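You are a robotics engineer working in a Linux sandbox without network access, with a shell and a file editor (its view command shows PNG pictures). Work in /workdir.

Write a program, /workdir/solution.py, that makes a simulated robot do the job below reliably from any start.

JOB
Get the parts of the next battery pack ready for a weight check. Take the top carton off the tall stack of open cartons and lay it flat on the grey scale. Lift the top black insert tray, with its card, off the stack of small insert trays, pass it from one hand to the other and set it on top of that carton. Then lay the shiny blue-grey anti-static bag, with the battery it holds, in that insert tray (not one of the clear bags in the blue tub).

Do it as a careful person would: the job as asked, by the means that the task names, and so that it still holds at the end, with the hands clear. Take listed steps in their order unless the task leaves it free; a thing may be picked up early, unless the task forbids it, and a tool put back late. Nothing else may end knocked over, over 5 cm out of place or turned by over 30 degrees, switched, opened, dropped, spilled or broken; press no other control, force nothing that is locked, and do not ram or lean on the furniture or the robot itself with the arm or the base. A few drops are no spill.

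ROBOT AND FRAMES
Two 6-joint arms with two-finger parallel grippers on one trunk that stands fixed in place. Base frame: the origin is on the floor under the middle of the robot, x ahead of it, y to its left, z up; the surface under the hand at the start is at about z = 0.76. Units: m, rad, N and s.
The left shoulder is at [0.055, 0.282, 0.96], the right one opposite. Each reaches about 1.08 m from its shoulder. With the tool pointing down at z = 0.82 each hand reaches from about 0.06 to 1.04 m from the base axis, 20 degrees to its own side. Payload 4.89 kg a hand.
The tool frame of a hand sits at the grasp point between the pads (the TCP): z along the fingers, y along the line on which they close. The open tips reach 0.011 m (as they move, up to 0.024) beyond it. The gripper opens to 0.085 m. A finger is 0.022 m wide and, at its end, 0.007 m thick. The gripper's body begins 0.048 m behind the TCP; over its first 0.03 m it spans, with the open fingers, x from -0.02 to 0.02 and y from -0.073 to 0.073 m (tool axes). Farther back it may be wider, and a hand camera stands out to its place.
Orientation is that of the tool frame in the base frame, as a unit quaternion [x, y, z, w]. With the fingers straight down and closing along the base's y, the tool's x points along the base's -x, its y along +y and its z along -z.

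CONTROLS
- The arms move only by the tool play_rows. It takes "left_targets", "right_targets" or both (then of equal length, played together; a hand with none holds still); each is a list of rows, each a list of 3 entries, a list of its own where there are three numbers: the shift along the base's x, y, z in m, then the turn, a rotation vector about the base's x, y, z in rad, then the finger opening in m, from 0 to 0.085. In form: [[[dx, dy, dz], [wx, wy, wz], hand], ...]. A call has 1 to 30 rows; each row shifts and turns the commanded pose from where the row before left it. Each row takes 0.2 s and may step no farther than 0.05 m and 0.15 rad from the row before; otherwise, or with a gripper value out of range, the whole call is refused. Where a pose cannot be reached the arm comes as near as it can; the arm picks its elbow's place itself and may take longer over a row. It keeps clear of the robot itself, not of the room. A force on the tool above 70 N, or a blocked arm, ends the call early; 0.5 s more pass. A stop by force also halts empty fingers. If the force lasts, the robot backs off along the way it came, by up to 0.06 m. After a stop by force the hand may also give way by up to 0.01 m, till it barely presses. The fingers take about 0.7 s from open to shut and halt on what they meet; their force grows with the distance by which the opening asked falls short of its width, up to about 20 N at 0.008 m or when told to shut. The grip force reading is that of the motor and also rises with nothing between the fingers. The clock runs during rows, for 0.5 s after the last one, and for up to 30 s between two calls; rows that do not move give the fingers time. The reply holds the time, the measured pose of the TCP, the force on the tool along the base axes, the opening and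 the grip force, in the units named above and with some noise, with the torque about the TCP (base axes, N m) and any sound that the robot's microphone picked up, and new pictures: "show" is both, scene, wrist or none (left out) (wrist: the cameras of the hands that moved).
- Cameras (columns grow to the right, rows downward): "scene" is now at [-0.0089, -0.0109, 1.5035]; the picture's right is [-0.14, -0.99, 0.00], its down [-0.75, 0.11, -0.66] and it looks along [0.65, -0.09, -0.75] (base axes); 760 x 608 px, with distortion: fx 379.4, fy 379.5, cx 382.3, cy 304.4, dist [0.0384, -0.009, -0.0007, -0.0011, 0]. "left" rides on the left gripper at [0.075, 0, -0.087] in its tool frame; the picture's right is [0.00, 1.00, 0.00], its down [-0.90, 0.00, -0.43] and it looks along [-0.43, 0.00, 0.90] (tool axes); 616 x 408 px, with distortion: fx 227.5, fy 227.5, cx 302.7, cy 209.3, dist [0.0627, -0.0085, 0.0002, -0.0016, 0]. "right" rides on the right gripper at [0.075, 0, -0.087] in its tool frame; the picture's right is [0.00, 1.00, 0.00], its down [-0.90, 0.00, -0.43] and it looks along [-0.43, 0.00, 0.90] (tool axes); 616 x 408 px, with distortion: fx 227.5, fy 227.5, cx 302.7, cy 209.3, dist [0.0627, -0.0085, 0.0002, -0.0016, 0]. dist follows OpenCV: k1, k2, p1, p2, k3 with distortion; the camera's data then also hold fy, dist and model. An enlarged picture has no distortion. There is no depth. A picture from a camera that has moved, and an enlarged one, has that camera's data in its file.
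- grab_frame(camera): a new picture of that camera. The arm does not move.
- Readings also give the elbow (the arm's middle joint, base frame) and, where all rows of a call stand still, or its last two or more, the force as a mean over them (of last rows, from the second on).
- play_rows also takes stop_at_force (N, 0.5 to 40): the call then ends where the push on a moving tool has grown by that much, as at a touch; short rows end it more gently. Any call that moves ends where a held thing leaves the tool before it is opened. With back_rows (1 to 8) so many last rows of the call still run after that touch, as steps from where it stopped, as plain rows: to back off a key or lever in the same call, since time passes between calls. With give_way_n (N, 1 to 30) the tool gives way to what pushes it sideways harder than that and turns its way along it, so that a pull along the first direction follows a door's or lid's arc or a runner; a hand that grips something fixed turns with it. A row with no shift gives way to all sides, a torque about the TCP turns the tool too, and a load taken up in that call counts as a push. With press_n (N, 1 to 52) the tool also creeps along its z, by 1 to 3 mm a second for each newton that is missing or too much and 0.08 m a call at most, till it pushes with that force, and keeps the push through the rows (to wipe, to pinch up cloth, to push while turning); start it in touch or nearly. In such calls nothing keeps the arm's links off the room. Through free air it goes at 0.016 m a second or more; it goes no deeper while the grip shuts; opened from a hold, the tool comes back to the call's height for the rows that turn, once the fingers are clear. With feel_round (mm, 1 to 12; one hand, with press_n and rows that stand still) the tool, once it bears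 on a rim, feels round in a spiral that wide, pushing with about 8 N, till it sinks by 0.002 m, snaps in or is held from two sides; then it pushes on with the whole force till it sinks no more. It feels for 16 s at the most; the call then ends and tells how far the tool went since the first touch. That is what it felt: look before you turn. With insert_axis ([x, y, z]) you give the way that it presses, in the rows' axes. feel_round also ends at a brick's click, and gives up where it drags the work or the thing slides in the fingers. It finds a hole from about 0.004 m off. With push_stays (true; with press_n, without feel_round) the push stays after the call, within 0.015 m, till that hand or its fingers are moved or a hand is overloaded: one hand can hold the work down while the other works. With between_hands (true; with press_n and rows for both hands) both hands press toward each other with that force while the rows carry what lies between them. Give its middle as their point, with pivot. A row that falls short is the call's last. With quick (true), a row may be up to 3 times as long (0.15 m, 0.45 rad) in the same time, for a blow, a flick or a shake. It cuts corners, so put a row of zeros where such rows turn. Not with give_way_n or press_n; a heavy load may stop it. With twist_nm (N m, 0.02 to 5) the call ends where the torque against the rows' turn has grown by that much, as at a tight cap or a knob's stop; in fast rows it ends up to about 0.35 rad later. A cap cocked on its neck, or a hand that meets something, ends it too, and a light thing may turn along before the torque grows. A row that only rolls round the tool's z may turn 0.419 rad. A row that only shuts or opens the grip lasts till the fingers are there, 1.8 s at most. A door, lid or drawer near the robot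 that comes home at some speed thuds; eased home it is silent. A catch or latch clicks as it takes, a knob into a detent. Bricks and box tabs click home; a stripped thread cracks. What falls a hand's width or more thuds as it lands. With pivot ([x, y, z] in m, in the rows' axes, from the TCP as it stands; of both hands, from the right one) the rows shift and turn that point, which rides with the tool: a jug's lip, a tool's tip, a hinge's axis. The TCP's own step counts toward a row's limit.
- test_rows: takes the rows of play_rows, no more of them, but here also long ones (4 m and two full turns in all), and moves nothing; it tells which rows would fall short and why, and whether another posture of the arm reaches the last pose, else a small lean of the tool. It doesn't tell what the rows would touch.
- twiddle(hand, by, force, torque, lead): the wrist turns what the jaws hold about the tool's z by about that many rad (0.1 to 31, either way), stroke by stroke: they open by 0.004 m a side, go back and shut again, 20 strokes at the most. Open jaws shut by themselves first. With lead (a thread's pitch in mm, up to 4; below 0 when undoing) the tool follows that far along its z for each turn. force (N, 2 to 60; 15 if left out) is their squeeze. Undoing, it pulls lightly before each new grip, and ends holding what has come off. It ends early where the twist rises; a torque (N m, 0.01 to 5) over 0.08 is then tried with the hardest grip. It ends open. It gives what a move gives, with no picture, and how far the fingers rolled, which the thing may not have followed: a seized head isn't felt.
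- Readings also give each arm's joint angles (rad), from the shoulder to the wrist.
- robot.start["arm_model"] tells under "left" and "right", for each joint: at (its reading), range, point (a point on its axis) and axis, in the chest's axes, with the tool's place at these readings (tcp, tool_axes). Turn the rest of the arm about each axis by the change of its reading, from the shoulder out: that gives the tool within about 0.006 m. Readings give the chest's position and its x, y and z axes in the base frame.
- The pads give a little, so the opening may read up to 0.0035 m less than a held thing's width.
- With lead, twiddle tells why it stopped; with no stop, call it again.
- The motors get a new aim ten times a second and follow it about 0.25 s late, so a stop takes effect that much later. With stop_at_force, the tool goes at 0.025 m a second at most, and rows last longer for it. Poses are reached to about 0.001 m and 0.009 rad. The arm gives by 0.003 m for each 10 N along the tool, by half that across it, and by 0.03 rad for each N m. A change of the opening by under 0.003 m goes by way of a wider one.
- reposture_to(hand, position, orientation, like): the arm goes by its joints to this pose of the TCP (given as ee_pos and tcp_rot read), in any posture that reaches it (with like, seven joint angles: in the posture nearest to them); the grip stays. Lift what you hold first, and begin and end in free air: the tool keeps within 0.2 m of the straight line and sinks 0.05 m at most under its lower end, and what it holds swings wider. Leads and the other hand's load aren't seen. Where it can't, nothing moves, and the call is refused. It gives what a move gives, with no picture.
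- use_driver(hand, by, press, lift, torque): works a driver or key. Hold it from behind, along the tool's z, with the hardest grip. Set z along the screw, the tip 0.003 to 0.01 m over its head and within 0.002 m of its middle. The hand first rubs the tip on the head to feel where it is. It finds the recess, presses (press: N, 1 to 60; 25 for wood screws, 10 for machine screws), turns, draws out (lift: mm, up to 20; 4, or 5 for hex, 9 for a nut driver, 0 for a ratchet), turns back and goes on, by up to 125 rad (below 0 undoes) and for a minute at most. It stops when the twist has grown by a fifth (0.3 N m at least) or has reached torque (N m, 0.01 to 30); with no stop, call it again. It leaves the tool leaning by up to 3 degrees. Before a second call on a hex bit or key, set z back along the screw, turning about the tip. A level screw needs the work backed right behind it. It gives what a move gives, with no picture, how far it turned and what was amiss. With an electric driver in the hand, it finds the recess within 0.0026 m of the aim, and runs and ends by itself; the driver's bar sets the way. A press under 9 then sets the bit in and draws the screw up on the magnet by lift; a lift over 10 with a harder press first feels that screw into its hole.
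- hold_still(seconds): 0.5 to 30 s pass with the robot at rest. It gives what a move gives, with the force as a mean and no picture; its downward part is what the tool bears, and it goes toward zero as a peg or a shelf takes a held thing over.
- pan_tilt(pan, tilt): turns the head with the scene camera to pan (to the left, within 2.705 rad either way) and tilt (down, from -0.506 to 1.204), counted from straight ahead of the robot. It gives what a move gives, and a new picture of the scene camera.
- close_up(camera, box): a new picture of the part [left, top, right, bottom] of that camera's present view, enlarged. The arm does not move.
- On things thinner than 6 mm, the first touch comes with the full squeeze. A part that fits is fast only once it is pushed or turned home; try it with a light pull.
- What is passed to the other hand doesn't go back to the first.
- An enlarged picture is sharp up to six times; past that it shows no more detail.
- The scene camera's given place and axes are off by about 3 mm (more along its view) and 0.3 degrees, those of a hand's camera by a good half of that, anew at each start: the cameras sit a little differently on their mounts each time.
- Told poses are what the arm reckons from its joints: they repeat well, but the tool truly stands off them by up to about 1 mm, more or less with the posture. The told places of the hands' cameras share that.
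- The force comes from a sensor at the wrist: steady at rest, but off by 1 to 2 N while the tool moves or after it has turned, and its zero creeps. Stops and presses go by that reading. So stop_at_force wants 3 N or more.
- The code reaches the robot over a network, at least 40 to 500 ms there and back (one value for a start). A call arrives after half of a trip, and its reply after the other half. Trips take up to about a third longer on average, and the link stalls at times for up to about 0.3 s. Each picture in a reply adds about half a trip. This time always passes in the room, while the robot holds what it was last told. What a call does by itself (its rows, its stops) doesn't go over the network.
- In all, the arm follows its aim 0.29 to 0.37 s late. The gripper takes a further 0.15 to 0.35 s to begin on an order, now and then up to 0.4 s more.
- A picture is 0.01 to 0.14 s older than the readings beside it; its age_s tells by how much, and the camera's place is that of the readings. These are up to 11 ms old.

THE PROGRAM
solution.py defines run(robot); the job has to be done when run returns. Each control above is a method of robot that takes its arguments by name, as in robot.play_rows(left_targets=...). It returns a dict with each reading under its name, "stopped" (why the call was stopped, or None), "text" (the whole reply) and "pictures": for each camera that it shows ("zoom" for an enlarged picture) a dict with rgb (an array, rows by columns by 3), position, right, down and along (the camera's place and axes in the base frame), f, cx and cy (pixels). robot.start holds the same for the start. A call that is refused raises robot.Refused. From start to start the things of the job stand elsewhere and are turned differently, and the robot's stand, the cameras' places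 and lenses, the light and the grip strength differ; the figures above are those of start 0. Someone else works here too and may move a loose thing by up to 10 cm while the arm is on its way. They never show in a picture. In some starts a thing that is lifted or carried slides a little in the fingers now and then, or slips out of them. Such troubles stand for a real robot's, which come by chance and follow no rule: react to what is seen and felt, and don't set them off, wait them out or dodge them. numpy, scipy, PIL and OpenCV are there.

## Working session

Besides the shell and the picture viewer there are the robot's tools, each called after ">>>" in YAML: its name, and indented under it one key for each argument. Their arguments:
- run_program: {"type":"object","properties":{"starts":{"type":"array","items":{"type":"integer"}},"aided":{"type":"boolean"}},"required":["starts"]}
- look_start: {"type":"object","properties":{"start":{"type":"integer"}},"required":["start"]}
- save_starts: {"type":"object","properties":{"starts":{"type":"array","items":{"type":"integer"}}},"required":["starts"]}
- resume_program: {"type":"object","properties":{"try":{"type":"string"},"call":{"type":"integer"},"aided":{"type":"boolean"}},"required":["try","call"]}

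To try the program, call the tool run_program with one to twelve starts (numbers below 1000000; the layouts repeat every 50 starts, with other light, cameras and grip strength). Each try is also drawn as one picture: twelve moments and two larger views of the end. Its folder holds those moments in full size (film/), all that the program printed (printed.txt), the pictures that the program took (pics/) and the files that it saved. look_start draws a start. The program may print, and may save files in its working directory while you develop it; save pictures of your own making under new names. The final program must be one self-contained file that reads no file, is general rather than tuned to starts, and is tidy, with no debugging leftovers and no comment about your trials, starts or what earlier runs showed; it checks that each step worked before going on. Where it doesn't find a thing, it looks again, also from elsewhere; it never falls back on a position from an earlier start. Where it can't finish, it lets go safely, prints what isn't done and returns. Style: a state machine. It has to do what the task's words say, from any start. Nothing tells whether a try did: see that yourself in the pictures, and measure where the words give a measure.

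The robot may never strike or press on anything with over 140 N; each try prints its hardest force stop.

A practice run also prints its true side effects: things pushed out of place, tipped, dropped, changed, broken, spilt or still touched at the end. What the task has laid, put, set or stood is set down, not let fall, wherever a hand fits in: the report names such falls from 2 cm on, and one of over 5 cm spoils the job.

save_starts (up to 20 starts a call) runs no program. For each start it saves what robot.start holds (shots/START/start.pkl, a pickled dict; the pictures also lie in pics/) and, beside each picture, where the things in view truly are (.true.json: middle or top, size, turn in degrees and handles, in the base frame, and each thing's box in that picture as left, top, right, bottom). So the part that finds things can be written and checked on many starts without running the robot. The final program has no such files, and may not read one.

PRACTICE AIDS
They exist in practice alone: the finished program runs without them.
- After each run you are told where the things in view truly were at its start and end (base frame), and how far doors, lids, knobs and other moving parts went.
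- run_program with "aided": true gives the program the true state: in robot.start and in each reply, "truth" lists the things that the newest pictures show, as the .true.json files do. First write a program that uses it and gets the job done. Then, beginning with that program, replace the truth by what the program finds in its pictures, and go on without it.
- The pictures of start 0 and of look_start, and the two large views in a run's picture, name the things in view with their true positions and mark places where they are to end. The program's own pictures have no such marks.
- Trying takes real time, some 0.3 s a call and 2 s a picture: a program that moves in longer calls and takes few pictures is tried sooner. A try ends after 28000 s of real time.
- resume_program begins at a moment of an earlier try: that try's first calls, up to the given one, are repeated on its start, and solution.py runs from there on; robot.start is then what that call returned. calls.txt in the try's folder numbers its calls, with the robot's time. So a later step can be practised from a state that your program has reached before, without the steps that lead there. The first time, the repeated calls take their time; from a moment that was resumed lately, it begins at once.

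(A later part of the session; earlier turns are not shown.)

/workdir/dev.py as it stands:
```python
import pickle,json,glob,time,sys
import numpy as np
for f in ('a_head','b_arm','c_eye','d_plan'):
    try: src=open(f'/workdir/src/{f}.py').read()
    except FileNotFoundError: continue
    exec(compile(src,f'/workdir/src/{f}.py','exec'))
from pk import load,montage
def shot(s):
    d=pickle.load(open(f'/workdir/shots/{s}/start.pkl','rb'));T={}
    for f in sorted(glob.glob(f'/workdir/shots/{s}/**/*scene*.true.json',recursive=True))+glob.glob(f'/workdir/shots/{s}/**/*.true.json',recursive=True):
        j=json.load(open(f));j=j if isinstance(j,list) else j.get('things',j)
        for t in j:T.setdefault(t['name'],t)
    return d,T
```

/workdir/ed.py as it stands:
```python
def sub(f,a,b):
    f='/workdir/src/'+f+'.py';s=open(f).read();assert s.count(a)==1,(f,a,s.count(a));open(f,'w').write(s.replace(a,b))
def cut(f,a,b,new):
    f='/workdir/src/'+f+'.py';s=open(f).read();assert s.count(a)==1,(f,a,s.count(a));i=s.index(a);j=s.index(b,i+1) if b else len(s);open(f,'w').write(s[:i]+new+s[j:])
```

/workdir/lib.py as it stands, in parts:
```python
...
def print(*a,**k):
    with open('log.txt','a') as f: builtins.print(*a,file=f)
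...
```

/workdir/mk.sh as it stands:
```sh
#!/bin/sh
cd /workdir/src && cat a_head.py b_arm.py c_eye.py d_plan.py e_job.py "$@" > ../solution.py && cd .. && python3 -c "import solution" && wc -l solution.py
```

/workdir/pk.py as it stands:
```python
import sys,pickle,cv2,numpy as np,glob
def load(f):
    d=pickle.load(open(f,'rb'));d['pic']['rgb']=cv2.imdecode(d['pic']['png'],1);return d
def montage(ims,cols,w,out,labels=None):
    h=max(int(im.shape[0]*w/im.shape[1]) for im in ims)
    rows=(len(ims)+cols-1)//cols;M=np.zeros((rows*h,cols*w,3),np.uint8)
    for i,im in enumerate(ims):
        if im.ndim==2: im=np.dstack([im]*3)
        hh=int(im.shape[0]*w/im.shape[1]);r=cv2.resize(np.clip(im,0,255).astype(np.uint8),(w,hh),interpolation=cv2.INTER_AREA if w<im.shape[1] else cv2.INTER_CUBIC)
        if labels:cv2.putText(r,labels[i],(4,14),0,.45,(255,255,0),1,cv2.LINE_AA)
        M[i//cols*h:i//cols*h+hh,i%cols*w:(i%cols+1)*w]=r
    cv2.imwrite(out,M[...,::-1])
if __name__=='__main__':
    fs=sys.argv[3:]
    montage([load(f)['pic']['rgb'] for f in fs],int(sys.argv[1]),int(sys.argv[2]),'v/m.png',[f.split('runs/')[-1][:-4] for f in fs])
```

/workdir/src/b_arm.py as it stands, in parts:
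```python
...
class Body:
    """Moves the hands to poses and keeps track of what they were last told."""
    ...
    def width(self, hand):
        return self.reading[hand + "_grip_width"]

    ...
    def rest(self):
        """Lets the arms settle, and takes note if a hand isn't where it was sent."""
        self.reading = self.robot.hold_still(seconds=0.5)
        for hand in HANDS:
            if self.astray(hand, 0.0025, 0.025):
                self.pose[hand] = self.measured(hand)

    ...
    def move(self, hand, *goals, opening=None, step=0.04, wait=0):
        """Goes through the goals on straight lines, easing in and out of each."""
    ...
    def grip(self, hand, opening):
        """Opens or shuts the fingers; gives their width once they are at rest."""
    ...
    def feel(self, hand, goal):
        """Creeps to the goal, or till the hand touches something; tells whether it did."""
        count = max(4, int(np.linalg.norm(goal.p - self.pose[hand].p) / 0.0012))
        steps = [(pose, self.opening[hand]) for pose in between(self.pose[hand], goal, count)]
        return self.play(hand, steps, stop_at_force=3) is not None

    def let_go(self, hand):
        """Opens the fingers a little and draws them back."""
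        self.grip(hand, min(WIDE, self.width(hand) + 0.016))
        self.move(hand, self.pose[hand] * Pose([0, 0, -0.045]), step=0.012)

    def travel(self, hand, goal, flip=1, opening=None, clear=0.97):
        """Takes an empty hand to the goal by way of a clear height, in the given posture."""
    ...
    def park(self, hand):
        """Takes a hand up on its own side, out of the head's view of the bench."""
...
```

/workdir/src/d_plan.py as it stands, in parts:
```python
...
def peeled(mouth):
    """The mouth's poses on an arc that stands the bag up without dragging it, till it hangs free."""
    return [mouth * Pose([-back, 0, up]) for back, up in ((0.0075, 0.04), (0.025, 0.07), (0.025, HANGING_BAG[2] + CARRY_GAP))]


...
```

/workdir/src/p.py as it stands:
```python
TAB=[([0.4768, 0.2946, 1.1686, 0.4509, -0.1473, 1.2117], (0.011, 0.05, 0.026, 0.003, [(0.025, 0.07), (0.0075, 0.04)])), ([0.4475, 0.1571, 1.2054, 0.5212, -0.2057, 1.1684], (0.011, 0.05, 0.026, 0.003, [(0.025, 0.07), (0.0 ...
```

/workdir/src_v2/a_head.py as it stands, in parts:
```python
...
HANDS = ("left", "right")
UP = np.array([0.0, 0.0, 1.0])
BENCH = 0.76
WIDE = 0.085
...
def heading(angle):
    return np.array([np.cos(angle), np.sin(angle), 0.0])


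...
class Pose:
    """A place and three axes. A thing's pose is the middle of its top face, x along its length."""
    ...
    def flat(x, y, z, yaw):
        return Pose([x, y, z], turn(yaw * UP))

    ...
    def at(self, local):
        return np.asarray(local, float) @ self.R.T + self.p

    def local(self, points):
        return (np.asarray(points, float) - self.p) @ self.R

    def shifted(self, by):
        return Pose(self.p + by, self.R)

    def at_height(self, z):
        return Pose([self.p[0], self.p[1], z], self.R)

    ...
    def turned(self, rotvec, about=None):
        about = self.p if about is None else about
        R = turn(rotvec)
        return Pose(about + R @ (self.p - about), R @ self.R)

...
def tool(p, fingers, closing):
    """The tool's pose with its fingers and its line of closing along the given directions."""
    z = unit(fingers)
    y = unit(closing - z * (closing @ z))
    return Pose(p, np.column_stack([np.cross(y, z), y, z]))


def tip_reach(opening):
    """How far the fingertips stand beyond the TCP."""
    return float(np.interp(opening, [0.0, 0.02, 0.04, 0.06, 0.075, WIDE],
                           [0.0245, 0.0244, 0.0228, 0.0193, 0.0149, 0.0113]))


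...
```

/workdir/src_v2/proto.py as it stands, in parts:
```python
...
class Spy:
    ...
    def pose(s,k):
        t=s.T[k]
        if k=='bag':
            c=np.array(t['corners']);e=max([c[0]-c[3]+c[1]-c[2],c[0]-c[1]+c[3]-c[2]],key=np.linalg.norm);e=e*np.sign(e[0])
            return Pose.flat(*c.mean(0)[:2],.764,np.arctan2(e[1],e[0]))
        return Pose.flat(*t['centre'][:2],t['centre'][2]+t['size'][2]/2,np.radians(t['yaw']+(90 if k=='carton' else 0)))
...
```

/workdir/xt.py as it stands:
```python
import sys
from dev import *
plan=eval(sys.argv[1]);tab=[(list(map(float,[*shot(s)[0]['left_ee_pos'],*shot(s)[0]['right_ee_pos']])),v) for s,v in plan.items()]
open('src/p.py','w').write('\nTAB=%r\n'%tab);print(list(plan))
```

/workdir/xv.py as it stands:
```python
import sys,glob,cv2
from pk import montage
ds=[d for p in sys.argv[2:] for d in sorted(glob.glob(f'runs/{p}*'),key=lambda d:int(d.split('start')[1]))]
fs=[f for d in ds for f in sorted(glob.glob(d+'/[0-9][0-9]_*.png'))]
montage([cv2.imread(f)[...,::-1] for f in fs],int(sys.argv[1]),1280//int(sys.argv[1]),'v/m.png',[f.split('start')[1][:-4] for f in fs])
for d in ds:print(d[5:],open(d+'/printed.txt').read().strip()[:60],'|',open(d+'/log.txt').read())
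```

```bash
cd /workdir && cat > src/x10.py <<'E'

def run(robot):
    b=Body(robot);H='right'
    def pic(n):b.rest();cv2.imwrite(n+'.png',robot.close_up(camera=H,box=[233,170,373,310] if n<'02' else [193,114,413,334])['pictures']['zoom']['rgb'][...,::-1])
    pic('01_at');print(b.width(H),b.pose[H].p)
    P=b.pose[H].at_height(BENCH+.0245)
    b.grip(H,.05);b.move(H,P.shifted(.05*UP),P*Pose([-.085,0,-.05]));b.grip(H,0.);b.feel(H,P*Pose([-.085,0,.004]));Q=b.pose[H].shifted(-.0025*UP)
    b.move(H,Q,Q.shifted([-.09,0,0]),step=.006);b.let_go(H);b.move(H,b.pose[H].shifted(.08*UP),opening=WIDE)
    pic('02_end')
    for h in HANDS:b.park(h)
    robot.pan_tilt(pan=2.5,tilt=-.4)
E
./mk.sh x10.py
```

```text
1458 solution.py
```

>>> resume_program:
  try: "038_start13"
  call: 12

```text
start 13: the program ran to its end; ended at 65 s after 16 calls; force stops 0; side effects: none; picture: runs/041_start13/film.png
truly, at the start (base frame, m): battery carton middle [0.76, 0.302, 0.954], turned -90.0 degrees; check scale middle [0.58, -0.235, 0.769], turned 176.0 degrees; insert tray middle [0.877, -0.107, 0.807], turned -94.0 degrees; front filled anti-static bag middle [0.716, 0.031, 0.764]; insert top [0.877, -0.105, 0.803], turned -94.0 degrees; battery carton middle [0.79, 0.325, 0.934], turned -88.0 degrees; battery carton middle [0.785, 0.309, 0.913], turned -90.0 degrees; battery carton middle [0.788, 0.32, 0.893], turned -97.0 degrees; battery carton middle [0.792, 0.324, 0.872], turned -101.0 degrees; tuck tongue middle [0.884, 0.302, 0.95], turned to 75.4 degrees (shut -20.0, open 90.0); battery carton middle [0.788, 0.33, 0.852], turned -105.0 degrees; tuck tongue middle [0.914, 0.329, 0.928], turned to 78.8 degrees (shut -20.0, open 90.0); battery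 carton middle [0.814, 0.337, 0.831], turned -106.0 degrees; dust flap middle [0.879, 0.252, 0.853], turned to 79.0 degrees (shut 0.0, open 150.0); battery carton middle [0.811, 0.339, 0.811], turned -105.0 degrees; battery carton middle [0.8, 0.334, 0.791], turned -104.0 degrees
truly, at the end (base frame, m): battery carton middle [0.76, 0.302, 0.954], turned -90.0 degrees; check scale middle [0.58, -0.235, 0.769], turned 176.0 degrees; insert tray middle [0.877, -0.107, 0.807], turned -94.0 degrees; front filled anti-static bag middle [0.632, 0.033, 0.766]; insert top [0.877, -0.105, 0.803], turned -94.0 degrees
truly, parts that move: tuck tongue turns from -20 (shut) to 90 (open) degrees: 75.4 at the start, 75.4 to 75.4 on the way, 75.4 at the end; tuck tongue turns from -20 (shut) to 90 (open) degrees: 78.8 at the start, 78.8 to 78.8 on the way, 78.8 at the end; dust flap turns from 0 (shut) to 150 (open) degrees: 79 at the start, 79 to 79 on the way, 79 at the end; check scale tare button slides from 0 (shut) to 2 (open) mm: -0 at the start, -0 to -0 on the way, -0 at the end; dust flap turns from 0 (shut) to 150 (open) degrees: 79 at the start, 79 to 79 on the way, 79 at the end; dust flap turns from 0 (shut) to 150 (open) degrees: 75.8 at the start, 75.8 to 75.8 on the way, 75.8 at the end
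0.0017 [0.6654 0.0237 0.7863]
```

```bash
cd /workdir && cat > src/x10.py <<'E'

def run(robot):
    b=Body(robot);H='right'
    def pic(n):b.rest();cv2.imwrite(n+'.png',robot.close_up(camera=H,box=[233,170,373,310] if n<'02' else [193,114,413,334])['pictures']['zoom']['rgb'][...,::-1])
    pic('01_at');print(b.width(H),b.pose[H].p)
    P=b.pose[H].shifted([-.08,0,0]);b.move(H,P,step=.008)
    b.move(H,P*Pose([0,0,.04]),P*Pose([.0175,0,.07]),P*Pose([.025,0,.106]),step=.012);b.grip(H,.04);b.move(H,P,opening=WIDE)
    pic('02_end')
    for h in HANDS:b.park(h)
    robot.pan_tilt(pan=2.5,tilt=-.4)
E
./mk.sh x10.py
```

```text
1457 solution.py
```

>>> resume_program:
  try: "038_start13"
  call: 14

```text
start 13: the program ran to its end; ended at 54 s after 10 calls; force stops 0; side effects: none; picture: runs/042_start13/film.png
truly, at the start (base frame, m): battery carton middle [0.76, 0.302, 0.954], turned -90.0 degrees; check scale middle [0.58, -0.235, 0.769], turned 176.0 degrees; insert tray middle [0.877, -0.107, 0.807], turned -94.0 degrees; front filled anti-static bag middle [0.716, 0.031, 0.764]; insert top [0.877, -0.105, 0.803], turned -94.0 degrees; battery carton middle [0.79, 0.325, 0.934], turned -88.0 degrees; battery carton middle [0.785, 0.309, 0.913], turned -90.0 degrees; battery carton middle [0.788, 0.32, 0.893], turned -97.0 degrees; battery carton middle [0.792, 0.324, 0.872], turned -101.0 degrees; tuck tongue middle [0.884, 0.302, 0.95], turned to 75.4 degrees (shut -20.0, open 90.0); battery carton middle [0.788, 0.33, 0.852], turned -105.0 degrees; tuck tongue middle [0.914, 0.329, 0.928], turned to 78.8 degrees (shut -20.0, open 90.0); battery carton middle [0.814, 0.337, 0.831], turned -106.0 degrees; dust flap middle [0.879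, 0.252, 0.853], turned to 79.0 degrees (shut 0.0, open 150.0); battery carton middle [0.811, 0.339, 0.811], turned -105.0 degrees; battery carton middle [0.8, 0.334, 0.791], turned -104.0 degrees
truly, at the end (base frame, m): front filled anti-static bag middle [0.709, 0.036, 0.767]
truly, parts that move: tuck tongue turns from -20 (shut) to 90 (open) degrees: 75.4 at the start, 75.4 to 75.4 on the way, 75.4 at the end; tuck tongue turns from -20 (shut) to 90 (open) degrees: 78.8 at the start, 78.8 to 78.8 on the way, 78.8 at the end; dust flap turns from 0 (shut) to 150 (open) degrees: 79 at the start, 79 to 79 on the way, 79 at the end; check scale tare button slides from 0 (shut) to 2 (open) mm: -0 at the start, -0 to -0 on the way, -0 at the end
0.0017 [0.6903 0.0265 0.8938]
```

```bash
cd /workdir && sed -i "s/b=Body(robot);H='right'/b=Body(robot);H='right';b.opening[H]=0./" src/x10.py && ./mk.sh x10.py
```

```text
1457 solution.py
```

>>> resume_program:
  try: "038_start13"
  call: 14

```text
start 13: the program ran to its end; ended at 54 s after 10 calls; force stops 0; side effects: none; picture: runs/043_start13/film.png
truly, at the start (base frame, m): battery carton middle [0.76, 0.302, 0.954], turned -90.0 degrees; check scale middle [0.58, -0.235, 0.769], turned 176.0 degrees; insert tray middle [0.877, -0.107, 0.807], turned -94.0 degrees; front filled anti-static bag middle [0.716, 0.031, 0.764]; insert top [0.877, -0.105, 0.803], turned -94.0 degrees; battery carton middle [0.79, 0.325, 0.934], turned -88.0 degrees; battery carton middle [0.785, 0.309, 0.913], turned -90.0 degrees; battery carton middle [0.788, 0.32, 0.893], turned -97.0 degrees; battery carton middle [0.792, 0.324, 0.872], turned -101.0 degrees; tuck tongue middle [0.884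, 0.302, 0.95], turned to 75.4 degrees (shut -20.0, open 90.0); battery carton middle [0.788, 0.33, 0.852], turned -105.0 degrees; tuck tongue middle [0.914, 0.329, 0.928], turned to 78.8 degrees (shut -20.0, open 90.0); battery carton middle [0.814, 0.337, 0.831], turned -106.0 degrees; dust flap middle [0.879, 0.252, 0.853], turned to 79.0 degrees (shut 0.0, open 150.0); battery carton middle [0.811, 0.339, 0.811], turned -105.0 degrees; battery carton middle [0.8, 0.334, 0.791], turned -104.0 degrees
truly, at the end (base frame, m): front filled anti-static bag middle [0.633, 0.033, 0.766]
truly, parts that move: tuck tongue turns from -20 (shut) to 90 (open) degrees: 75.4 at the start, 75.4 to 75.4 on the way, 75.4 at the end; tuck tongue turns from -20 (shut) to 90 (open) degrees: 78.8 at the start, 78.8 to 78.8 on the way, 78.8 at the end; dust flap turns from 0 (shut) to 150 (open) degrees: 79 at the start, 79 to 79 on the way, 79 at the end; check scale tare button slides from 0 (shut) to 2 (open) mm: -0 at the start, -0 to -0 on the way, -0 at the end
0.0017 [0.6903 0.0265 0.8938]
```

```bash
cd /workdir && python3 - <<'E'
from dev import *
from collections import defaultdict
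D=defaultdict(list)
for s in range(30):
    d,T=shot(s)
    import json
    t=json.load(open(glob.glob(f'shots/{s}/pics/*scene.true.json')[0]));t=t if isinstance(t,list) else t.get('things',t)
    b=[x for x in t if 'static' in x['name']][0];D[tuple(np.round(b['centre'][:2],3))].append(s)
for k,v in D.items():print(k,v)
E
cat > src/x11.py <<'E'

def run(robot):
    key=np.array([*robot.start['left_ee_pos'],*robot.start['right_ee_pos']]);spot,w,w2,ang=min(TAB,key=lambda e:np.linalg.norm(e[0]-key))[1]
    b=Body(robot);H='right';out=open('log.txt','w');n=[0];print(spot,w,w2,ang)
    def log(*a):print(*a,file=out,flush=True,end=' ')
    def bag(rep):
        t=[t for t in rep['truth'] if 'static' in t['name']][0];c=np.array(t['corners']);c=c[np.argsort(c[:,0])]
        x=c[:2].mean(0)-c[2:].mean(0)
        return Pose.flat(*c[:2].mean(0)[:2],BENCH,np.arctan2(x[1],x[0])),t
    def pic(tag,dv=0):
        b.rest();rep=robot.close_up(camera=H,box=[193,114+dv,413,334+dv]);n[0]+=1;cv2.imwrite('%02d_%s.png'%(n[0],tag),rep['pictures']['zoom']['rgb'][...,::-1]);return rep
    for h in HANDS:b.park(h)
    g,t=bag(robot.pan_tilt(pan=-.1,tilt=.85));grip=tool(tip_reach(0.)*UP,-UP,heading(-np.pi/2))
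    rnd=np.random.default_rng(int(key[0]*1e4));m=g*Pose([-spot+rnd.normal()*.0012,rnd.normal()*.0015,0]);G=m*grip
    b.travel(H,G.shifted(.015*UP),opening=w,clear=.9);b.grip(H,w);b.feel(H,G.shifted(-.008*UP))
    if w2:
        b.grip(H,w2);b.move(H,b.pose[H].shifted(.003*UP))
    log('w',b.grip(H,0.));b.move(H,G.shifted(.012*UP),step=.006);b.move(H,*(p*grip for p in peeled(m)),step=.012)
    s=m.turned(np.radians(ang)*UP,m.at([-.055,0,0])).shifted([-.16,.11,.004])
    b.move(H,peeled(s)[-1]*grip,step=.018);pic('up')
    b.move(H,*(p*grip for p in peeled(s)[::-1]+[s]),step=.012);b.grip(H,.04);b.move(H,(s*grip).shifted(.05*UP),step=.012)
    b.move(H,s*Pose([-.05,0,.13])*grip,opening=WIDE);q,t=bag(pic('end',-30))
    log('END mid',(s.local(t['centre'])[:2]*1000).round(),'top',t['top_z'])
    for h in HANDS:b.park(h)
    robot.pan_tilt(pan=2.5,tilt=-.4)
E
python3 xt.py "{s:(.007,.05,.026,a) for s,a in {0:45,1:60,12:-60,23:-77,24:-90,27:90,2:60,6:-60,21:-77,25:-90,16:-90,29:90}.items()}" && ./mk.sh p.py x11.py
```

```text
(np.float64(0.716), np.float64(0.031)) [0, 1, 8, 12, 13, 23, 24, 27]
(np.float64(0.716), np.float64(-0.069)) [2, 6, 9, 21, 25]
(np.float64(0.716), np.float64(-0.019)) [3, 4, 5, 7, 11, 15, 16, 17, 18, 19, 28, 29]
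(np.float64(0.766), np.float64(-0.019)) [10, 14, 26]
(np.float64(0.766), np.float64(0.031)) [20, 22]
[0, 1, 12, 23, 24, 27, 2, 6, 21, 25, 16, 29]
1474 solution.py
```

>>> run_program:
  starts: [0,1,12,23,24,27,2,6,21,25,16,29]
  aided: true

```text
start 0: the program ran to its end; ended at 58 s after 25 calls; force stops 0; side effects: none; picture: runs/044_start0/film.png
truly, at the start (base frame, m): battery carton middle [0.76, 0.302, 0.954], turned -90.0 degrees; check scale middle [0.391, -0.257, 0.769], turned 29.0 degrees; insert tray middle [0.877, -0.107, 0.807], turned -94.0 degrees; front filled anti-static bag middle [0.716, 0.031, 0.764]; insert top [0.877, -0.105, 0.803], turned -94.0 degrees; check scale tare button middle [0.467, -0.286, 0.779], slid to -0.0 (shut 0.0, open 0.002); phone battery middle [0.762, -0.389, 0.821], turned 142.0 degrees; phone battery middle [0.79, -0.37, 0.825], turned -134.0 degrees; short battery middle [0.799, -0.354, 0.821], turned -126.0 degrees; adhesive strip middle [0.741, -0.142, 0.762], its own corners [[0.714, -0.126, 0.762], [0.712, -0.156, 0.762], [0.768, -0.158, 0.762], [0.769, -0.128, 0.762]], 100% lying open; phone battery middle [0.763, -0.39, 0.816], turned 145.0 degrees; short battery middle [0.801, -0.355, 0.816], turned -126.0 degrees; phone battery middle [0.763, -0.391, 0.812], turned 146.0 degrees; battery carton middle [0.79, 0.325, 0.934], turned -88.0 degrees; short battery middle [0.795, -0.353, 0.807], turned -120.0 degrees; insert tray middle [0.753, -0.115, 0.767], turned -98.0 degrees
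truly, at the end (base frame, m): battery carton middle [0.76, 0.302, 0.954], turned -90.0 degrees; check scale middle [0.391, -0.257, 0.769], turned 29.0 degrees; insert tray middle [0.877, -0.107, 0.807], turned -94.0 degrees; front filled anti-static bag middle [0.559, 0.136, 0.766]
truly, parts that move: check scale tare button slides from 0 (shut) to 2 (open) mm: -0 at the start, -0 to -0 on the way, -0 at the end; dust flap turns from 0 (shut) to 150 (open) degrees: 79 at the start, 79 to 79 on the way, 79 at the end; dust flap turns from 0 (shut) to 150 (open) degrees: 75.8 at the start, 75.8 to 75.8 on the way, 75.8 at the end; dust flap turns from 0 (shut) to 150 (open) degrees: 79.5 at the start, 79.5 to 79.5 on the way, 79.5 at the end; dust flap turns from 0 (shut) to 150 (open) degrees: 77.2 at the start, 77.2 to 77.2 on the way, 77.2 at the end; dust flap turns from 0 (shut) to 150 (open) degrees: 77.2 at the start, 77.2 to 77.2 on the way, 77.2 at the end
0.007 0.05 0.026 45

start 1: the program ran to its end; ended at 63 s after 25 calls; force stops 0; side effects: none; picture: runs/044_start1/film.png
truly, at the start (base frame, m): battery carton middle [0.76, 0.302, 0.954], turned -90.0 degrees; check scale middle [0.387, -0.06, 0.769], turned 171.0 degrees; insert tray middle [0.877, -0.107, 0.807], turned -94.0 degrees; front filled anti-static bag middle [0.716, 0.031, 0.764]; insert top [0.877, -0.105, 0.803], turned -94.0 degrees; battery carton middle [0.79, 0.325, 0.934], turned -88.0 degrees; battery carton middle [0.785, 0.309, 0.913], turned -90.0 degrees; battery carton middle [0.788, 0.321, 0.893], turned -97.0 degrees; battery carton middle [0.792, 0.325, 0.872], turned -101.0 degrees; battery carton middle [0.787, 0.33, 0.852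], turned -105.0 degrees; tuck tongue middle [0.884, 0.302, 0.95], turned to 75.4 degrees (shut -20.0, open 90.0); battery carton middle [0.814, 0.337, 0.831], turned -106.0 degrees; battery carton middle [0.811, 0.339, 0.811], turned -105.0 degrees; tuck tongue middle [0.914, 0.329, 0.928], turned to 78.8 degrees (shut -20.0, open 90.0); battery carton middle [0.8, 0.334, 0.791], turned -104.0 degrees; battery carton middle [0.809, 0.33, 0.77], turned -100.0 degrees
truly, at the end (base frame, m): battery carton middle [0.76, 0.302, 0.954], turned -90.0 degrees; check scale middle [0.387, -0.06, 0.769], turned 171.0 degrees; insert tray middle [0.877, -0.107, 0.807], turned -94.0 degrees; front filled anti-static bag middle [0.573, 0.127, 0.767]; insert top [0.877, -0.105, 0.803], turned -94.0 degrees
truly, parts that move: tuck tongue turns from -20 (shut) to 90 (open) degrees: 75.4 at the start, 75.4 to 75.4 on the way, 75.4 at the end; tuck tongue turns from -20 (shut) to 90 (open) degrees: 78.8 at the start, 78.8 to 78.8 on the way, 78.8 at the end; check scale tare button slides from 0 (shut) to 2 (open) mm: -0 at the start, -0 to -0 on the way, -0 at the end
0.007 0.05 0.026 60

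start 12: the program ran to its end; ended at 61 s after 24 calls; force stops 0; side effects: none; picture: runs/044_start12/film.png
truly, at the start (base frame, m): battery carton middle [0.76, 0.302, 0.954], turned -90.0 degrees; check scale middle [0.328, -0.307, 0.769], turned -39.0 degrees; insert tray middle [0.877, -0.107, 0.807], turned -94.0 degrees; front filled anti-static bag middle [0.716, 0.031, 0.764]; insert top [0.877, -0.105, 0.803], turned -94.0 degrees; battery carton middle [0.79, 0.325, 0.934], turned -88.0 degrees; battery carton middle [0.785, 0.309, 0.913], turned -90.0 degrees; battery carton middle [0.788, 0.32, 0.893], turned -97.0 degrees; battery carton middle [0.792, 0.324, 0.872], turned -101.0 degrees; battery carton middle [0.788, 0.33, 0.852], turned -105.0 degrees; tuck tongue middle [0.884, 0.302, 0.95], turned to 75.4 degrees (shut -20.0, open 90.0); battery carton middle [0.814, 0.337, 0.831], turned -106.0 degrees
truly, at the end (base frame, m): battery carton middle [0.76, 0.302, 0.954], turned -90.0 degrees; insert tray middle [0.877, -0.107, 0.807], turned -94.0 degrees; front filled anti-static bag middle [0.557, 0.156, 0.767]
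truly, parts that move: tuck tongue turns from -20 (shut) to 90 (open) degrees: 75.4 at the start, 75.4 to 75.4 on the way, 75.4 at the end; dust flap turns from 0 (shut) to 150 (open) degrees: 79 at the start, 79 to 79 on the way, 79 at the end; dust flap turns from 0 (shut) to 150 (open) degrees: 75.8 at the start, 75.8 to 75.8 on the way, 75.8 at the end; dust flap turns from 0 (shut) to 150 (open) degrees: 79.5 at the start, 79.5 to 79.5 on the way, 79.5 at the end; dust flap turns from 0 (shut) to 150 (open) degrees: 90.6 at the start, 90.6 to 90.6 on the way, 90.6 at the end
0.007 0.05 0.026 -60

start 23: the program ran to its end; ended at 61 s after 25 calls; force stops 0; side effects: none; picture: runs/044_start23/film.png
truly, at the start (base frame, m): battery carton middle [0.76, 0.302, 0.954], turned -90.0 degrees; check scale middle [0.577, -0.25, 0.769], turned -167.0 degrees; insert tray middle [0.877, -0.107, 0.807], turned -94.0 degrees; front filled anti-static bag middle [0.716, 0.031, 0.764]; insert top [0.877, -0.105, 0.803], turned -94.0 degrees; battery carton middle [0.79, 0.325, 0.934], turned -88.0 degrees; battery carton middle [0.785, 0.309, 0.913], turned -90.0 degrees; battery carton middle [0.788, 0.32, 0.893], turned -97.0 degrees; battery carton middle [0.792, 0.324, 0.872], turned -101.0 degrees; battery carton middle [0.788, 0.33, 0.852], turned -105.0 degrees; tuck tongue middle [0.884, 0.302, 0.95], turned to 75.4 degrees (shut -20.0, open 90.0); check scale tare button middle [0.512, -0.201, 0.779], slid to -0.0 (shut 0.0, open 0.002); battery carton middle [0.814, 0.337, 0.831], turned -106.0 degrees; battery carton middle [0.811, 0.339, 0.811], turned -105.0 degrees; tuck tongue middle [0.914, 0.329, 0.928], turned to 78.8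 degrees (shut -20.0, open 90.0); battery carton middle [0.8, 0.334, 0.791], turned -104.0 degrees
truly, at the end (base frame, m): battery carton middle [0.76, 0.302, 0.954], turned -90.0 degrees; check scale middle [0.577, -0.25, 0.769], turned -167.0 degrees; insert tray middle [0.877, -0.107, 0.807], turned -94.0 degrees; front filled anti-static bag middle [0.553, 0.144, 0.766]; insert top [0.877, -0.105, 0.803], turned -94.0 degrees
truly, parts that move: tuck tongue turns from -20 (shut) to 90 (open) degrees: 75.4 at the start, 75.4 to 75.4 on the way, 75.4 at the end; check scale tare button slides from 0 (shut) to 2 (open) mm: -0 at the start, -0 to -0 on the way, -0 at the end; tuck tongue turns from -20 (shut) to 90 (open) degrees: 78.8 at the start, 78.8 to 78.8 on the way, 78.8 at the end; dust flap turns from 0 (shut) to 150 (open) degrees: 79 at the start, 79 to 79 on the way, 79 at the end
0.007 0.05 0.026 -77

start 24: the program ran to its end; ended at 56 s after 24 calls; force stops 0; side effects: none; picture: runs/044_start24/film.png
truly, at the start (base frame, m): battery carton middle [0.76, 0.302, 0.954], turned -90.0 degrees; check scale middle [0.424, -0.145, 0.769], turned 60.0 degrees; insert tray middle [0.877, -0.107, 0.807], turned -94.0 degrees; front filled anti-static bag middle [0.716, 0.031, 0.764]; insert top [0.877, -0.105, 0.803], turned -94.0 degrees; battery carton middle [0.79, 0.325, 0.934], turned -88.0 degrees; battery carton middle [0.785, 0.309, 0.913], turned -90.0 degrees; battery carton middle [0.788, 0.32, 0.893], turned -97.0 degrees; battery carton middle [0.792, 0.324, 0.872], turned -101.0 degrees; battery carton middle [0.788, 0.33, 0.852], turned -105.0 degrees; tuck tongue middle [0.884, 0.302, 0.95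], turned to 75.4 degrees (shut -20.0, open 90.0); battery carton middle [0.814, 0.337, 0.831], turned -106.0 degrees; tuck tongue middle [0.914, 0.329, 0.928], turned to 78.8 degrees (shut -20.0, open 90.0); battery carton middle [0.811, 0.339, 0.811], turned -105.0 degrees; battery carton middle [0.8, 0.334, 0.791], turned -104.0 degrees; check scale tare button middle [0.504, -0.132, 0.779], slid to -0.0 (shut 0.0, open 0.002)
truly, at the end (base frame, m): battery carton middle [0.76, 0.302, 0.954], turned -90.0 degrees; check scale middle [0.424, -0.145, 0.769], turned 60.0 degrees; insert tray middle [0.877, -0.107, 0.807], turned -94.0 degrees; front filled anti-static bag middle [0.553, 0.147, 0.766]; insert top [0.877, -0.105, 0.803], turned -94.0 degrees
truly, parts that move: tuck tongue turns from -20 (shut) to 90 (open) degrees: 75.4 at the start, 75.4 to 75.4 on the way, 75.4 at the end; tuck tongue turns from -20 (shut) to 90 (open) degrees: 78.8 at the start, 78.8 to 78.8 on the way, 78.8 at the end; check scale tare button slides from 0 (shut) to 2 (open) mm: -0 at the start, -0 to -0 on the way, -0 at the end; tuck tongue turns from -20 (shut) to 90 (open) degrees: 75.4 at the start, 75.4 to 75.4 on the way, 75.4 at the end
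0.007 0.05 0.026 -90

start 27: the program ran to its end; ended at 57 s after 25 calls; force stops 0; side effects: none; picture: runs/044_start27/film.png
truly, at the start (base frame, m): battery carton middle [0.76, 0.302, 0.954], turned -90.0 degrees; check scale middle [0.483, -0.132, 0.769], turned -15.0 degrees; insert tray middle [0.877, -0.107, 0.807], turned -94.0 degrees; front filled anti-static bag middle [0.716, 0.031, 0.764]; insert top [0.877, -0.105, 0.803], turned -94.0 degrees; check scale tare button middle [0.517, -0.206, 0.779], slid to -0.0 (shut 0.0, open 0.002); battery carton middle [0.79, 0.325, 0.934], turned -88.0 degrees; battery carton middle [0.785, 0.309, 0.913], turned -90.0 degrees; battery carton middle [0.788, 0.321, 0.893], turned -97.0 degrees; battery carton middle [0.792, 0.325, 0.872], turned -101.0 degrees
truly, at the end (base frame, m): battery carton middle [0.76, 0.302, 0.954], turned -90.0 degrees; check scale middle [0.483, -0.132, 0.769], turned -15.0 degrees; insert tray middle [0.877, -0.107, 0.807], turned -94.0 degrees; front filled anti-static bag middle [0.557, 0.134, 0.765]
truly, parts that move: check scale tare button slides from 0 (shut) to 2 (open) mm: -0 at the start, -0 to -0 on the way, -0 at the end; dust flap turns from 0 (shut) to 150 (open) degrees: 79 at the start, 79 to 79 on the way, 79 at the end; dust flap turns from 0 (shut) to 150 (open) degrees: 79 at the start, 79 to 79 on the way, 79 at the end; dust flap turns from 0 (shut) to 150 (open) degrees: 79.5 at the start, 79.5 to 79.5 on the way, 79.5 at the end
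0.007 0.05 0.026 90

start 2: the program ran to its end; ended at 59 s after 24 calls; force stops 0; side effects: none; picture: runs/044_start2/film.png
truly, at the start (base frame, m): battery carton middle [0.76, 0.202, 0.954], turned -90.0 degrees; check scale middle [0.444, -0.386, 0.769], turned 46.0 degrees; insert tray middle [0.877, -0.207, 0.807], turned -94.0 degrees; front filled anti-static bag middle [0.716, -0.069, 0.764]; insert top [0.877, -0.205, 0.803], turned -94.0 degrees; battery carton middle [0.79, 0.225, 0.934], turned -88.0 degrees; battery carton middle [0.785, 0.209, 0.913], turned -90.0 degrees; battery carton middle [0.788, 0.22, 0.893], turned -97.0 degrees; battery carton middle [0.792, 0.224, 0.872], turned -101.0 degrees; check scale tare button middle [0.525, -0.393, 0.779], slid to -0.0 (shut 0.0, open 0.002); battery carton middle [0.787, 0.23, 0.852], turned -105.0 degrees; tuck tongue middle [0.884, 0.202, 0.95], turned to 75.4 degrees (shut -20.0, open 90.0); adhesive strip middle [0.741, -0.242, 0.762], its own corners [[0.713, -0.226, 0.762], [0.712, -0.256, 0.762], [0.768, -0.258, 0.762], [0.769, -0.228, 0.762]], 100% lying open; insert tray middle [0.753, -0.215, 0.767], turned -98.0 degrees; warranty card middle [0.756, -0.208, 0.763], its own corners [[0.783, -0.168, 0.763], [0.72, -0.176, 0.763], [0.73, -0.248, 0.763], [0.793, -0.239, 0.763]], 100% lying open; battery carton middle [0.814, 0.237, 0.831], turned -106.0 degrees
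truly, at the end (base frame, m): battery carton middle [0.76, 0.202, 0.954], turned -90.0 degrees; check scale middle [0.444, -0.386, 0.769], turned 46.0 degrees; insert tray middle [0.877, -0.207, 0.807], turned -94.0 degrees; front filled anti-static bag middle [0.567, 0.031, 0.766]; insert top [0.877, -0.205, 0.803], turned -94.0 degrees
truly, parts that move: check scale tare button slides from 0 (shut) to 2 (open) mm: -0 at the start, -0 to -0 on the way, -0 at the end; tuck tongue turns from -20 (shut) to 90 (open) degrees: 75.4 at the start, 75.4 to 75.4 on the way, 75.4 at the end
0.007 0.05 0.026 60

start 6: the program ran to its end; ended at 61 s after 25 calls; force stops 0; side effects: none; picture: runs/044_start6/film.png
truly, at the start (base frame, m): battery carton middle [0.76, 0.202, 0.954], turned -90.0 degrees; check scale middle [0.46, -0.309, 0.769], turned -151.0 degrees; insert tray middle [0.877, -0.207, 0.807], turned -94.0 degrees; front filled anti-static bag middle [0.716, -0.069, 0.764]; insert top [0.877, -0.205, 0.803], turned -94.0 degrees; battery carton middle [0.79, 0.225, 0.934], turned -88.0 degrees; battery carton middle [0.785, 0.209, 0.913], turned -90.0 degrees; battery carton middle [0.788, 0.22, 0.893], turned -97.0 degrees; battery carton middle [0.792, 0.224, 0.872], turned -101.0 degrees; battery carton middle [0.787, 0.23, 0.852], turned -105.0 degrees; tuck tongue middle [0.884, 0.202, 0.95], turned to 75.4 degrees (shut -20.0, open 90.0); battery carton middle [0.814, 0.237, 0.831], turned -106.0 degrees; dust flap middle [0.89, 0.155, 0.894], turned to 90.6 degrees (shut 0.0, open 150.0); battery carton middle [0.811, 0.239, 0.811], turned -105.0 degrees; dust flap middle [0.889, 0.153, 0.873], turned to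 79.5 degrees (shut 0.0, open 150.0); battery carton middle [0.8, 0.234, 0.791], turned -104.0 degrees
truly, at the end (base frame, m): battery carton middle [0.76, 0.202, 0.954], turned -90.0 degrees; check scale middle [0.46, -0.309, 0.769], turned -151.0 degrees; insert tray middle [0.877, -0.207, 0.807], turned -94.0 degrees; front filled anti-static bag middle [0.55, 0.042, 0.767]; insert top [0.877, -0.205, 0.803], turned -94.0 degrees
truly, parts that move: tuck tongue turns from -20 (shut) to 90 (open) degrees: 75.4 at the start, 75.4 to 75.4 on the way, 75.4 at the end; dust flap turns from 0 (shut) to 150 (open) degrees: 90.6 at the start, 90.6 to 90.6 on the way, 90.6 at the end; dust flap turns from 0 (shut) to 150 (open) degrees: 79.5 at the start, 79.5 to 79.5 on the way, 79.5 at the end; check scale tare button slides from 0 (shut) to 2 (open) mm: -0 at the start, -0 to -0 on the way, -0 at the end; dust flap turns from 0 (shut) to 150 (open) degrees: 79 at the start, 79 to 79 on the way, 79 at the end; dust flap turns from 0 (shut) to 150 (open) degrees: 79 at the start, 79 to 79 on the way, 79 at the end
0.007 0.05 0.026 -60

start 21: the program ran to its end; ended at 70 s after 25 calls; force stops 0; side effects: none; picture: runs/044_start21/film.png
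truly, at the start (base frame, m): battery carton middle [0.76, 0.202, 0.954], turned -90.0 degrees; check scale middle [0.383, -0.404, 0.769], turned 105.0 degrees; insert tray middle [0.877, -0.207, 0.807], turned -94.0 degrees; front filled anti-static bag middle [0.716, -0.069, 0.764]; insert top [0.877, -0.205, 0.803], turned -94.0 degrees; check scale tare button middle [0.429, -0.338, 0.779], slid to -0.0 (shut 0.0, open 0.002); adhesive strip middle [0.741, -0.242, 0.762], its own corners [[0.713, -0.226, 0.762], [0.712, -0.256, 0.762], [0.768, -0.258, 0.762], [0.769, -0.228, 0.762]], 100% lying open; insert tray middle [0.753, -0.215, 0.767], turned -98.0 degrees; phone battery middle [0.762, -0.489, 0.821], turned 142.0 degrees; phone battery middle [0.79, -0.47, 0.825], turned -134.0 degrees; warranty card middle [0.756, -0.208, 0.763], its own corners [[0.783, -0.168, 0.763], [0.72, -0.176, 0.763], [0.73, -0.248, 0.763], [0.793, -0.239, 0.763]], 100% lying open; short battery middle [0.798, -0.454, 0.821], turned -126.0 degrees; phone battery middle [0.763, -0.49, 0.816], turned 145.0 degrees; short battery middle [0.801, -0.455, 0.816], turned -126.0 degrees; phone battery middle [0.763, -0.491, 0.812], turned 146.0 degrees; short battery middle [0.795, -0.453, 0.807], turned -120.0 degrees
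truly, at the end (base frame, m): battery carton middle [0.76, 0.202, 0.954], turned -90.0 degrees; check scale middle [0.383, -0.404, 0.769], turned 105.0 degrees; insert tray middle [0.877, -0.207, 0.807], turned -94.0 degrees; front filled anti-static bag middle [0.54, 0.042, 0.766]
truly, parts that move: check scale tare button slides from 0 (shut) to 2 (open) mm: -0 at the start, -0 to -0 on the way, -0 at the end; dust flap turns from 0 (shut) to 150 (open) degrees: 79 at the start, 79 to 79 on the way, 79 at the end; dust flap turns from 0 (shut) to 150 (open) degrees: 75.8 at the start, 75.8 to 75.8 on the way, 75.8 at the end; dust flap turns from 0 (shut) to 150 (open) degrees: 79.5 at the start, 79.5 to 79.5 on the way, 79.5 at the end; dust flap turns from 0 (shut) to 150 (open) degrees: 79 at the start, 79 to 79 on the way, 79 at the end
0.007 0.05 0.026 -77

start 25: the program ran to its end; ended at 61 s after 24 calls; force stops 0; side effects: none; picture: runs/044_start25/film.png
truly, at the start (base frame, m): battery carton middle [0.76, 0.202, 0.954], turned -90.0 degrees; check scale middle [0.464, -0.22, 0.769], turned 139.0 degrees; insert tray middle [0.877, -0.207, 0.807], turned -94.0 degrees; front filled anti-static bag middle [0.716, -0.069, 0.764]; insert top [0.877, -0.205, 0.803], turned -94.0 degrees; check scale tare button middle [0.466, -0.139, 0.779], slid to -0.0 (shut 0.0, open 0.002); battery carton middle [0.79, 0.225, 0.934], turned -88.0 degrees; battery carton middle [0.785, 0.209, 0.913], turned -90.0 degrees
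truly, at the end (base frame, m): battery carton middle [0.76, 0.202, 0.954], turned -90.0 degrees; check scale middle [0.464, -0.22, 0.769], turned 139.0 degrees; insert tray middle [0.877, -0.207, 0.807], turned -94.0 degrees; front filled anti-static bag middle [0.562, 0.049, 0.765]
truly, parts that move: check scale tare button slides from 0 (shut) to 2 (open) mm: -0 at the start, -0 to -0 on the way, -0 at the end; dust flap turns from 0 (shut) to 150 (open) degrees: 79 at the start, 79 to 79 on the way, 79 at the end
0.007 0.05 0.026 -90

start 16: the program ran to its end; ended at 66 s after 25 calls; force stops 0; side effects: none; picture: runs/044_start16/film.png
truly, at the start (base frame, m): battery carton middle [0.76, 0.252, 0.954], turned -90.0 degrees; check scale middle [0.493, -0.317, 0.769], turned 1.0 degrees; insert tray middle [0.877, -0.157, 0.807], turned -94.0 degrees; front filled anti-static bag middle [0.716, -0.019, 0.764]; insert top [0.877, -0.155, 0.803], turned -94.0 degrees; battery carton middle [0.79, 0.275, 0.934], turned -88.0 degrees
truly, at the end (base frame, m): battery carton middle [0.76, 0.252, 0.954], turned -90.0 degrees; check scale middle [0.493, -0.317, 0.769], turned 1.0 degrees; insert tray middle [0.877, -0.157, 0.807], turned -94.0 degrees; front filled anti-static bag middle [0.564, 0.099, 0.765]
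truly, parts that move: dust flap turns from 0 (shut) to 150 (open) degrees: 79 at the start, 79 to 79 on the way, 79 at the end; dust flap turns from 0 (shut) to 150 (open) degrees: 79 at the start, 79 to 79 on the way, 79 at the end; dust flap turns from 0 (shut) to 150 (open) degrees: 84.4 at the start, 84.4 to 84.4 on the way, 84.4 at the end; tuck tongue turns from -20 (shut) to 90 (open) degrees: 75.4 at the start, 75.4 to 75.4 on the way, 75.4 at the end
0.007 0.05 0.026 -90

start 29: the program ran to its end; ended at 59 s after 24 calls; force stops 0; side effects: none; picture: runs/044_start29/film.png
truly, at the start (base frame, m): battery carton middle [0.76, 0.252, 0.954], turned -90.0 degrees; check scale middle [0.541, -0.329, 0.769], turned 5.0 degrees; insert tray middle [0.877, -0.157, 0.807], turned -94.0 degrees; front filled anti-static bag middle [0.716, -0.019, 0.764]; insert top [0.877, -0.155, 0.803], turned -94.0 degrees; check scale tare button middle [0.598, -0.386, 0.779], slid to -0.0 (shut 0.0, open 0.002); battery carton middle [0.79, 0.275, 0.934], turned -88.0 degrees
truly, at the end (base frame, m): battery carton middle [0.76, 0.252, 0.954], turned -90.0 degrees; check scale middle [0.541, -0.329, 0.769], turned 5.0 degrees; insert tray middle [0.877, -0.157, 0.807], turned -94.0 degrees; front filled anti-static bag middle [0.557, 0.085, 0.767]
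truly, parts that move: check scale tare button slides from 0 (shut) to 2 (open) mm: -0 at the start, -0 to -0 on the way, -0 at the end; dust flap turns from 0 (shut) to 150 (open) degrees: 79 at the start, 79 to 79 on the way, 79 at the end; dust flap turns from 0 (shut) to 150 (open) degrees: 79.5 at the start, 79.5 to 79.5 on the way, 79.5 at the end; dust flap turns from 0 (shut) to 150 (open) degrees: 79 at the start, 79 to 79 on the way, 79 at the end
0.007 0.05 0.026 90
```

```bash
cd /workdir && python3 xv.py 8 044 | cut -c1-12,27-; python3 - <<'E'
from ed import *
sub('x10',"P=b.pose[H].shifted([-.08,0,0])","P=Pose([.6103,.0265,.8938],b.pose[H].turned(-np.radians(77)*UP).R)")
E
./mk.sh x10.py
```

```text
044_start0 06 45 | w 0.0016 END mid [-52.   6.] top 0.78 
044_start1 06 60 | w 0.0015 END mid [-47.  22.] top 0.784 
044_start2 06 60 | w 0.0019 END mid [-47.  14.] top 0.781 
044_start6 06 -60 | w 0.0018 END mid [-51.   5.] top 0.783 
044_start12 26 -60 | w 0.0031 END mid [-44.  -7.] top 0.784 
044_start16 26 -90 | w 0.0016 END mid [-48.  -5.] top 0.781 
044_start21 26 -77 | w 0.0016 END mid [-47.  16.] top 0.78 
044_start23 26 -77 | w 0.0015 END mid [-49.   4.] top 0.78 
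044_start24 26 -90 | w 0.0016 END mid [-49.   4.] top 0.781 
044_start25 26 -90 | w 0.0016 END mid [-48.  -3.] top 0.78 
044_start27 26 90 | w 0.0015 END mid [-48.  -1.] top 0.775 
044_start29 26 90 | w 0.0023 END mid [-51.  -2.] top 0.781 
1457 solution.py
```

>>> resume_program:
  try: "038_start13"
  call: 19

```text
start 13: the program ran to its end; ended at 67 s after 11 calls; force stops 0; side effects: none; picture: runs/045_start13/film.png
truly, at the start (base frame, m): battery carton middle [0.76, 0.302, 0.954], turned -90.0 degrees; check scale middle [0.58, -0.235, 0.769], turned 176.0 degrees; insert tray middle [0.877, -0.107, 0.807], turned -94.0 degrees; front filled anti-static bag middle [0.716, 0.031, 0.764]; insert top [0.877, -0.105, 0.803], turned -94.0 degrees; battery carton middle [0.79, 0.325, 0.934], turned -88.0 degrees; battery carton middle [0.785, 0.309, 0.913], turned -90.0 degrees; battery carton middle [0.788, 0.32, 0.893], turned -97.0 degrees; battery carton middle [0.792, 0.324, 0.872], turned -101.0 degrees; tuck tongue middle [0.884, 0.302, 0.95], turned to 75.4 degrees (shut -20.0, open 90.0); battery carton middle [0.788, 0.33, 0.852], turned -105.0 degrees; tuck tongue middle [0.914, 0.329, 0.928], turned to 78.8 degrees (shut -20.0, open 90.0); battery carton middle [0.814, 0.337, 0.831], turned -106.0 degrees; dust flap middle [0.879, 0.252, 0.853], turned to 79.0 degrees (shut 0.0, open 150.0); battery carton middle [0.811, 0.339, 0.811], turned -105.0 degrees; battery carton middle [0.8, 0.334, 0.791], turned -104.0 degrees
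truly, at the end (base frame, m): front filled anti-static bag middle [0.631, 0.037, 0.766]
truly, parts that move: tuck tongue turns from -20 (shut) to 90 (open) degrees: 75.4 at the start, 75.4 to 75.4 on the way, 75.4 at the end; tuck tongue turns from -20 (shut) to 90 (open) degrees: 78.8 at the start, 78.8 to 78.8 on the way, 78.8 at the end; dust flap turns from 0 (shut) to 150 (open) degrees: 79 at the start, 79 to 79 on the way, 79 at the end; check scale tare button slides from 0 (shut) to 2 (open) mm: -0 at the start, -0 to -0 on the way, -0 at the end
0.0017 [ 0.7506 -0.1411  0.9153]
```

```bash
cd /workdir && python3 - <<'E'
from ed import *
sub('x10',"P=Pose([.6103,.0265,.8938],b.pose[H].turned(-np.radians(77)*UP).R)","P=Pose([.56,.1,.8938],b.pose[H].R)")
E
./mk.sh x10.py
```

```text
1457 solution.py
```

>>> resume_program:
  try: "038_start13"
  call: 19

```text
start 13: the program ran to its end; ended at 68 s after 11 calls; force stops 0; side effects: bagged battery was pushed out of place; picture: runs/046_start13/film.png
truly, at the start (base frame, m): battery carton middle [0.76, 0.302, 0.954], turned -90.0 degrees; check scale middle [0.58, -0.235, 0.769], turned 176.0 degrees; insert tray middle [0.877, -0.107, 0.807], turned -94.0 degrees; front filled anti-static bag middle [0.716, 0.031, 0.764]; insert top [0.877, -0.105, 0.803], turned -94.0 degrees; battery carton middle [0.79, 0.325, 0.934], turned -88.0 degrees; battery carton middle [0.785, 0.309, 0.913], turned -90.0 degrees; battery carton middle [0.788, 0.32, 0.893], turned -97.0 degrees; battery carton middle [0.792, 0.324, 0.872], turned -101.0 degrees; tuck tongue middle [0.884, 0.302, 0.95], turned to 75.4 degrees (shut -20.0, open 90.0); battery carton middle [0.788, 0.33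, 0.852], turned -105.0 degrees; tuck tongue middle [0.914, 0.329, 0.928], turned to 78.8 degrees (shut -20.0, open 90.0); battery carton middle [0.814, 0.337, 0.831], turned -106.0 degrees; dust flap middle [0.879, 0.252, 0.853], turned to 79.0 degrees (shut 0.0, open 150.0); battery carton middle [0.811, 0.339, 0.811], turned -105.0 degrees; battery carton middle [0.8, 0.334, 0.791], turned -104.0 degrees
truly, at the end (base frame, m): front filled anti-static bag middle [0.555, 0.124, 0.766]
truly, parts that move: tuck tongue turns from -20 (shut) to 90 (open) degrees: 75.4 at the start, 75.4 to 75.4 on the way, 75.4 at the end; tuck tongue turns from -20 (shut) to 90 (open) degrees: 78.8 at the start, 78.8 to 78.8 on the way, 78.8 at the end; dust flap turns from 0 (shut) to 150 (open) degrees: 79 at the start, 79 to 79 on the way, 79 at the end; check scale tare button slides from 0 (shut) to 2 (open) mm: -0 at the start, -0 to -0 on the way, -0 at the end
0.0017 [ 0.7506 -0.1411  0.9153]
```

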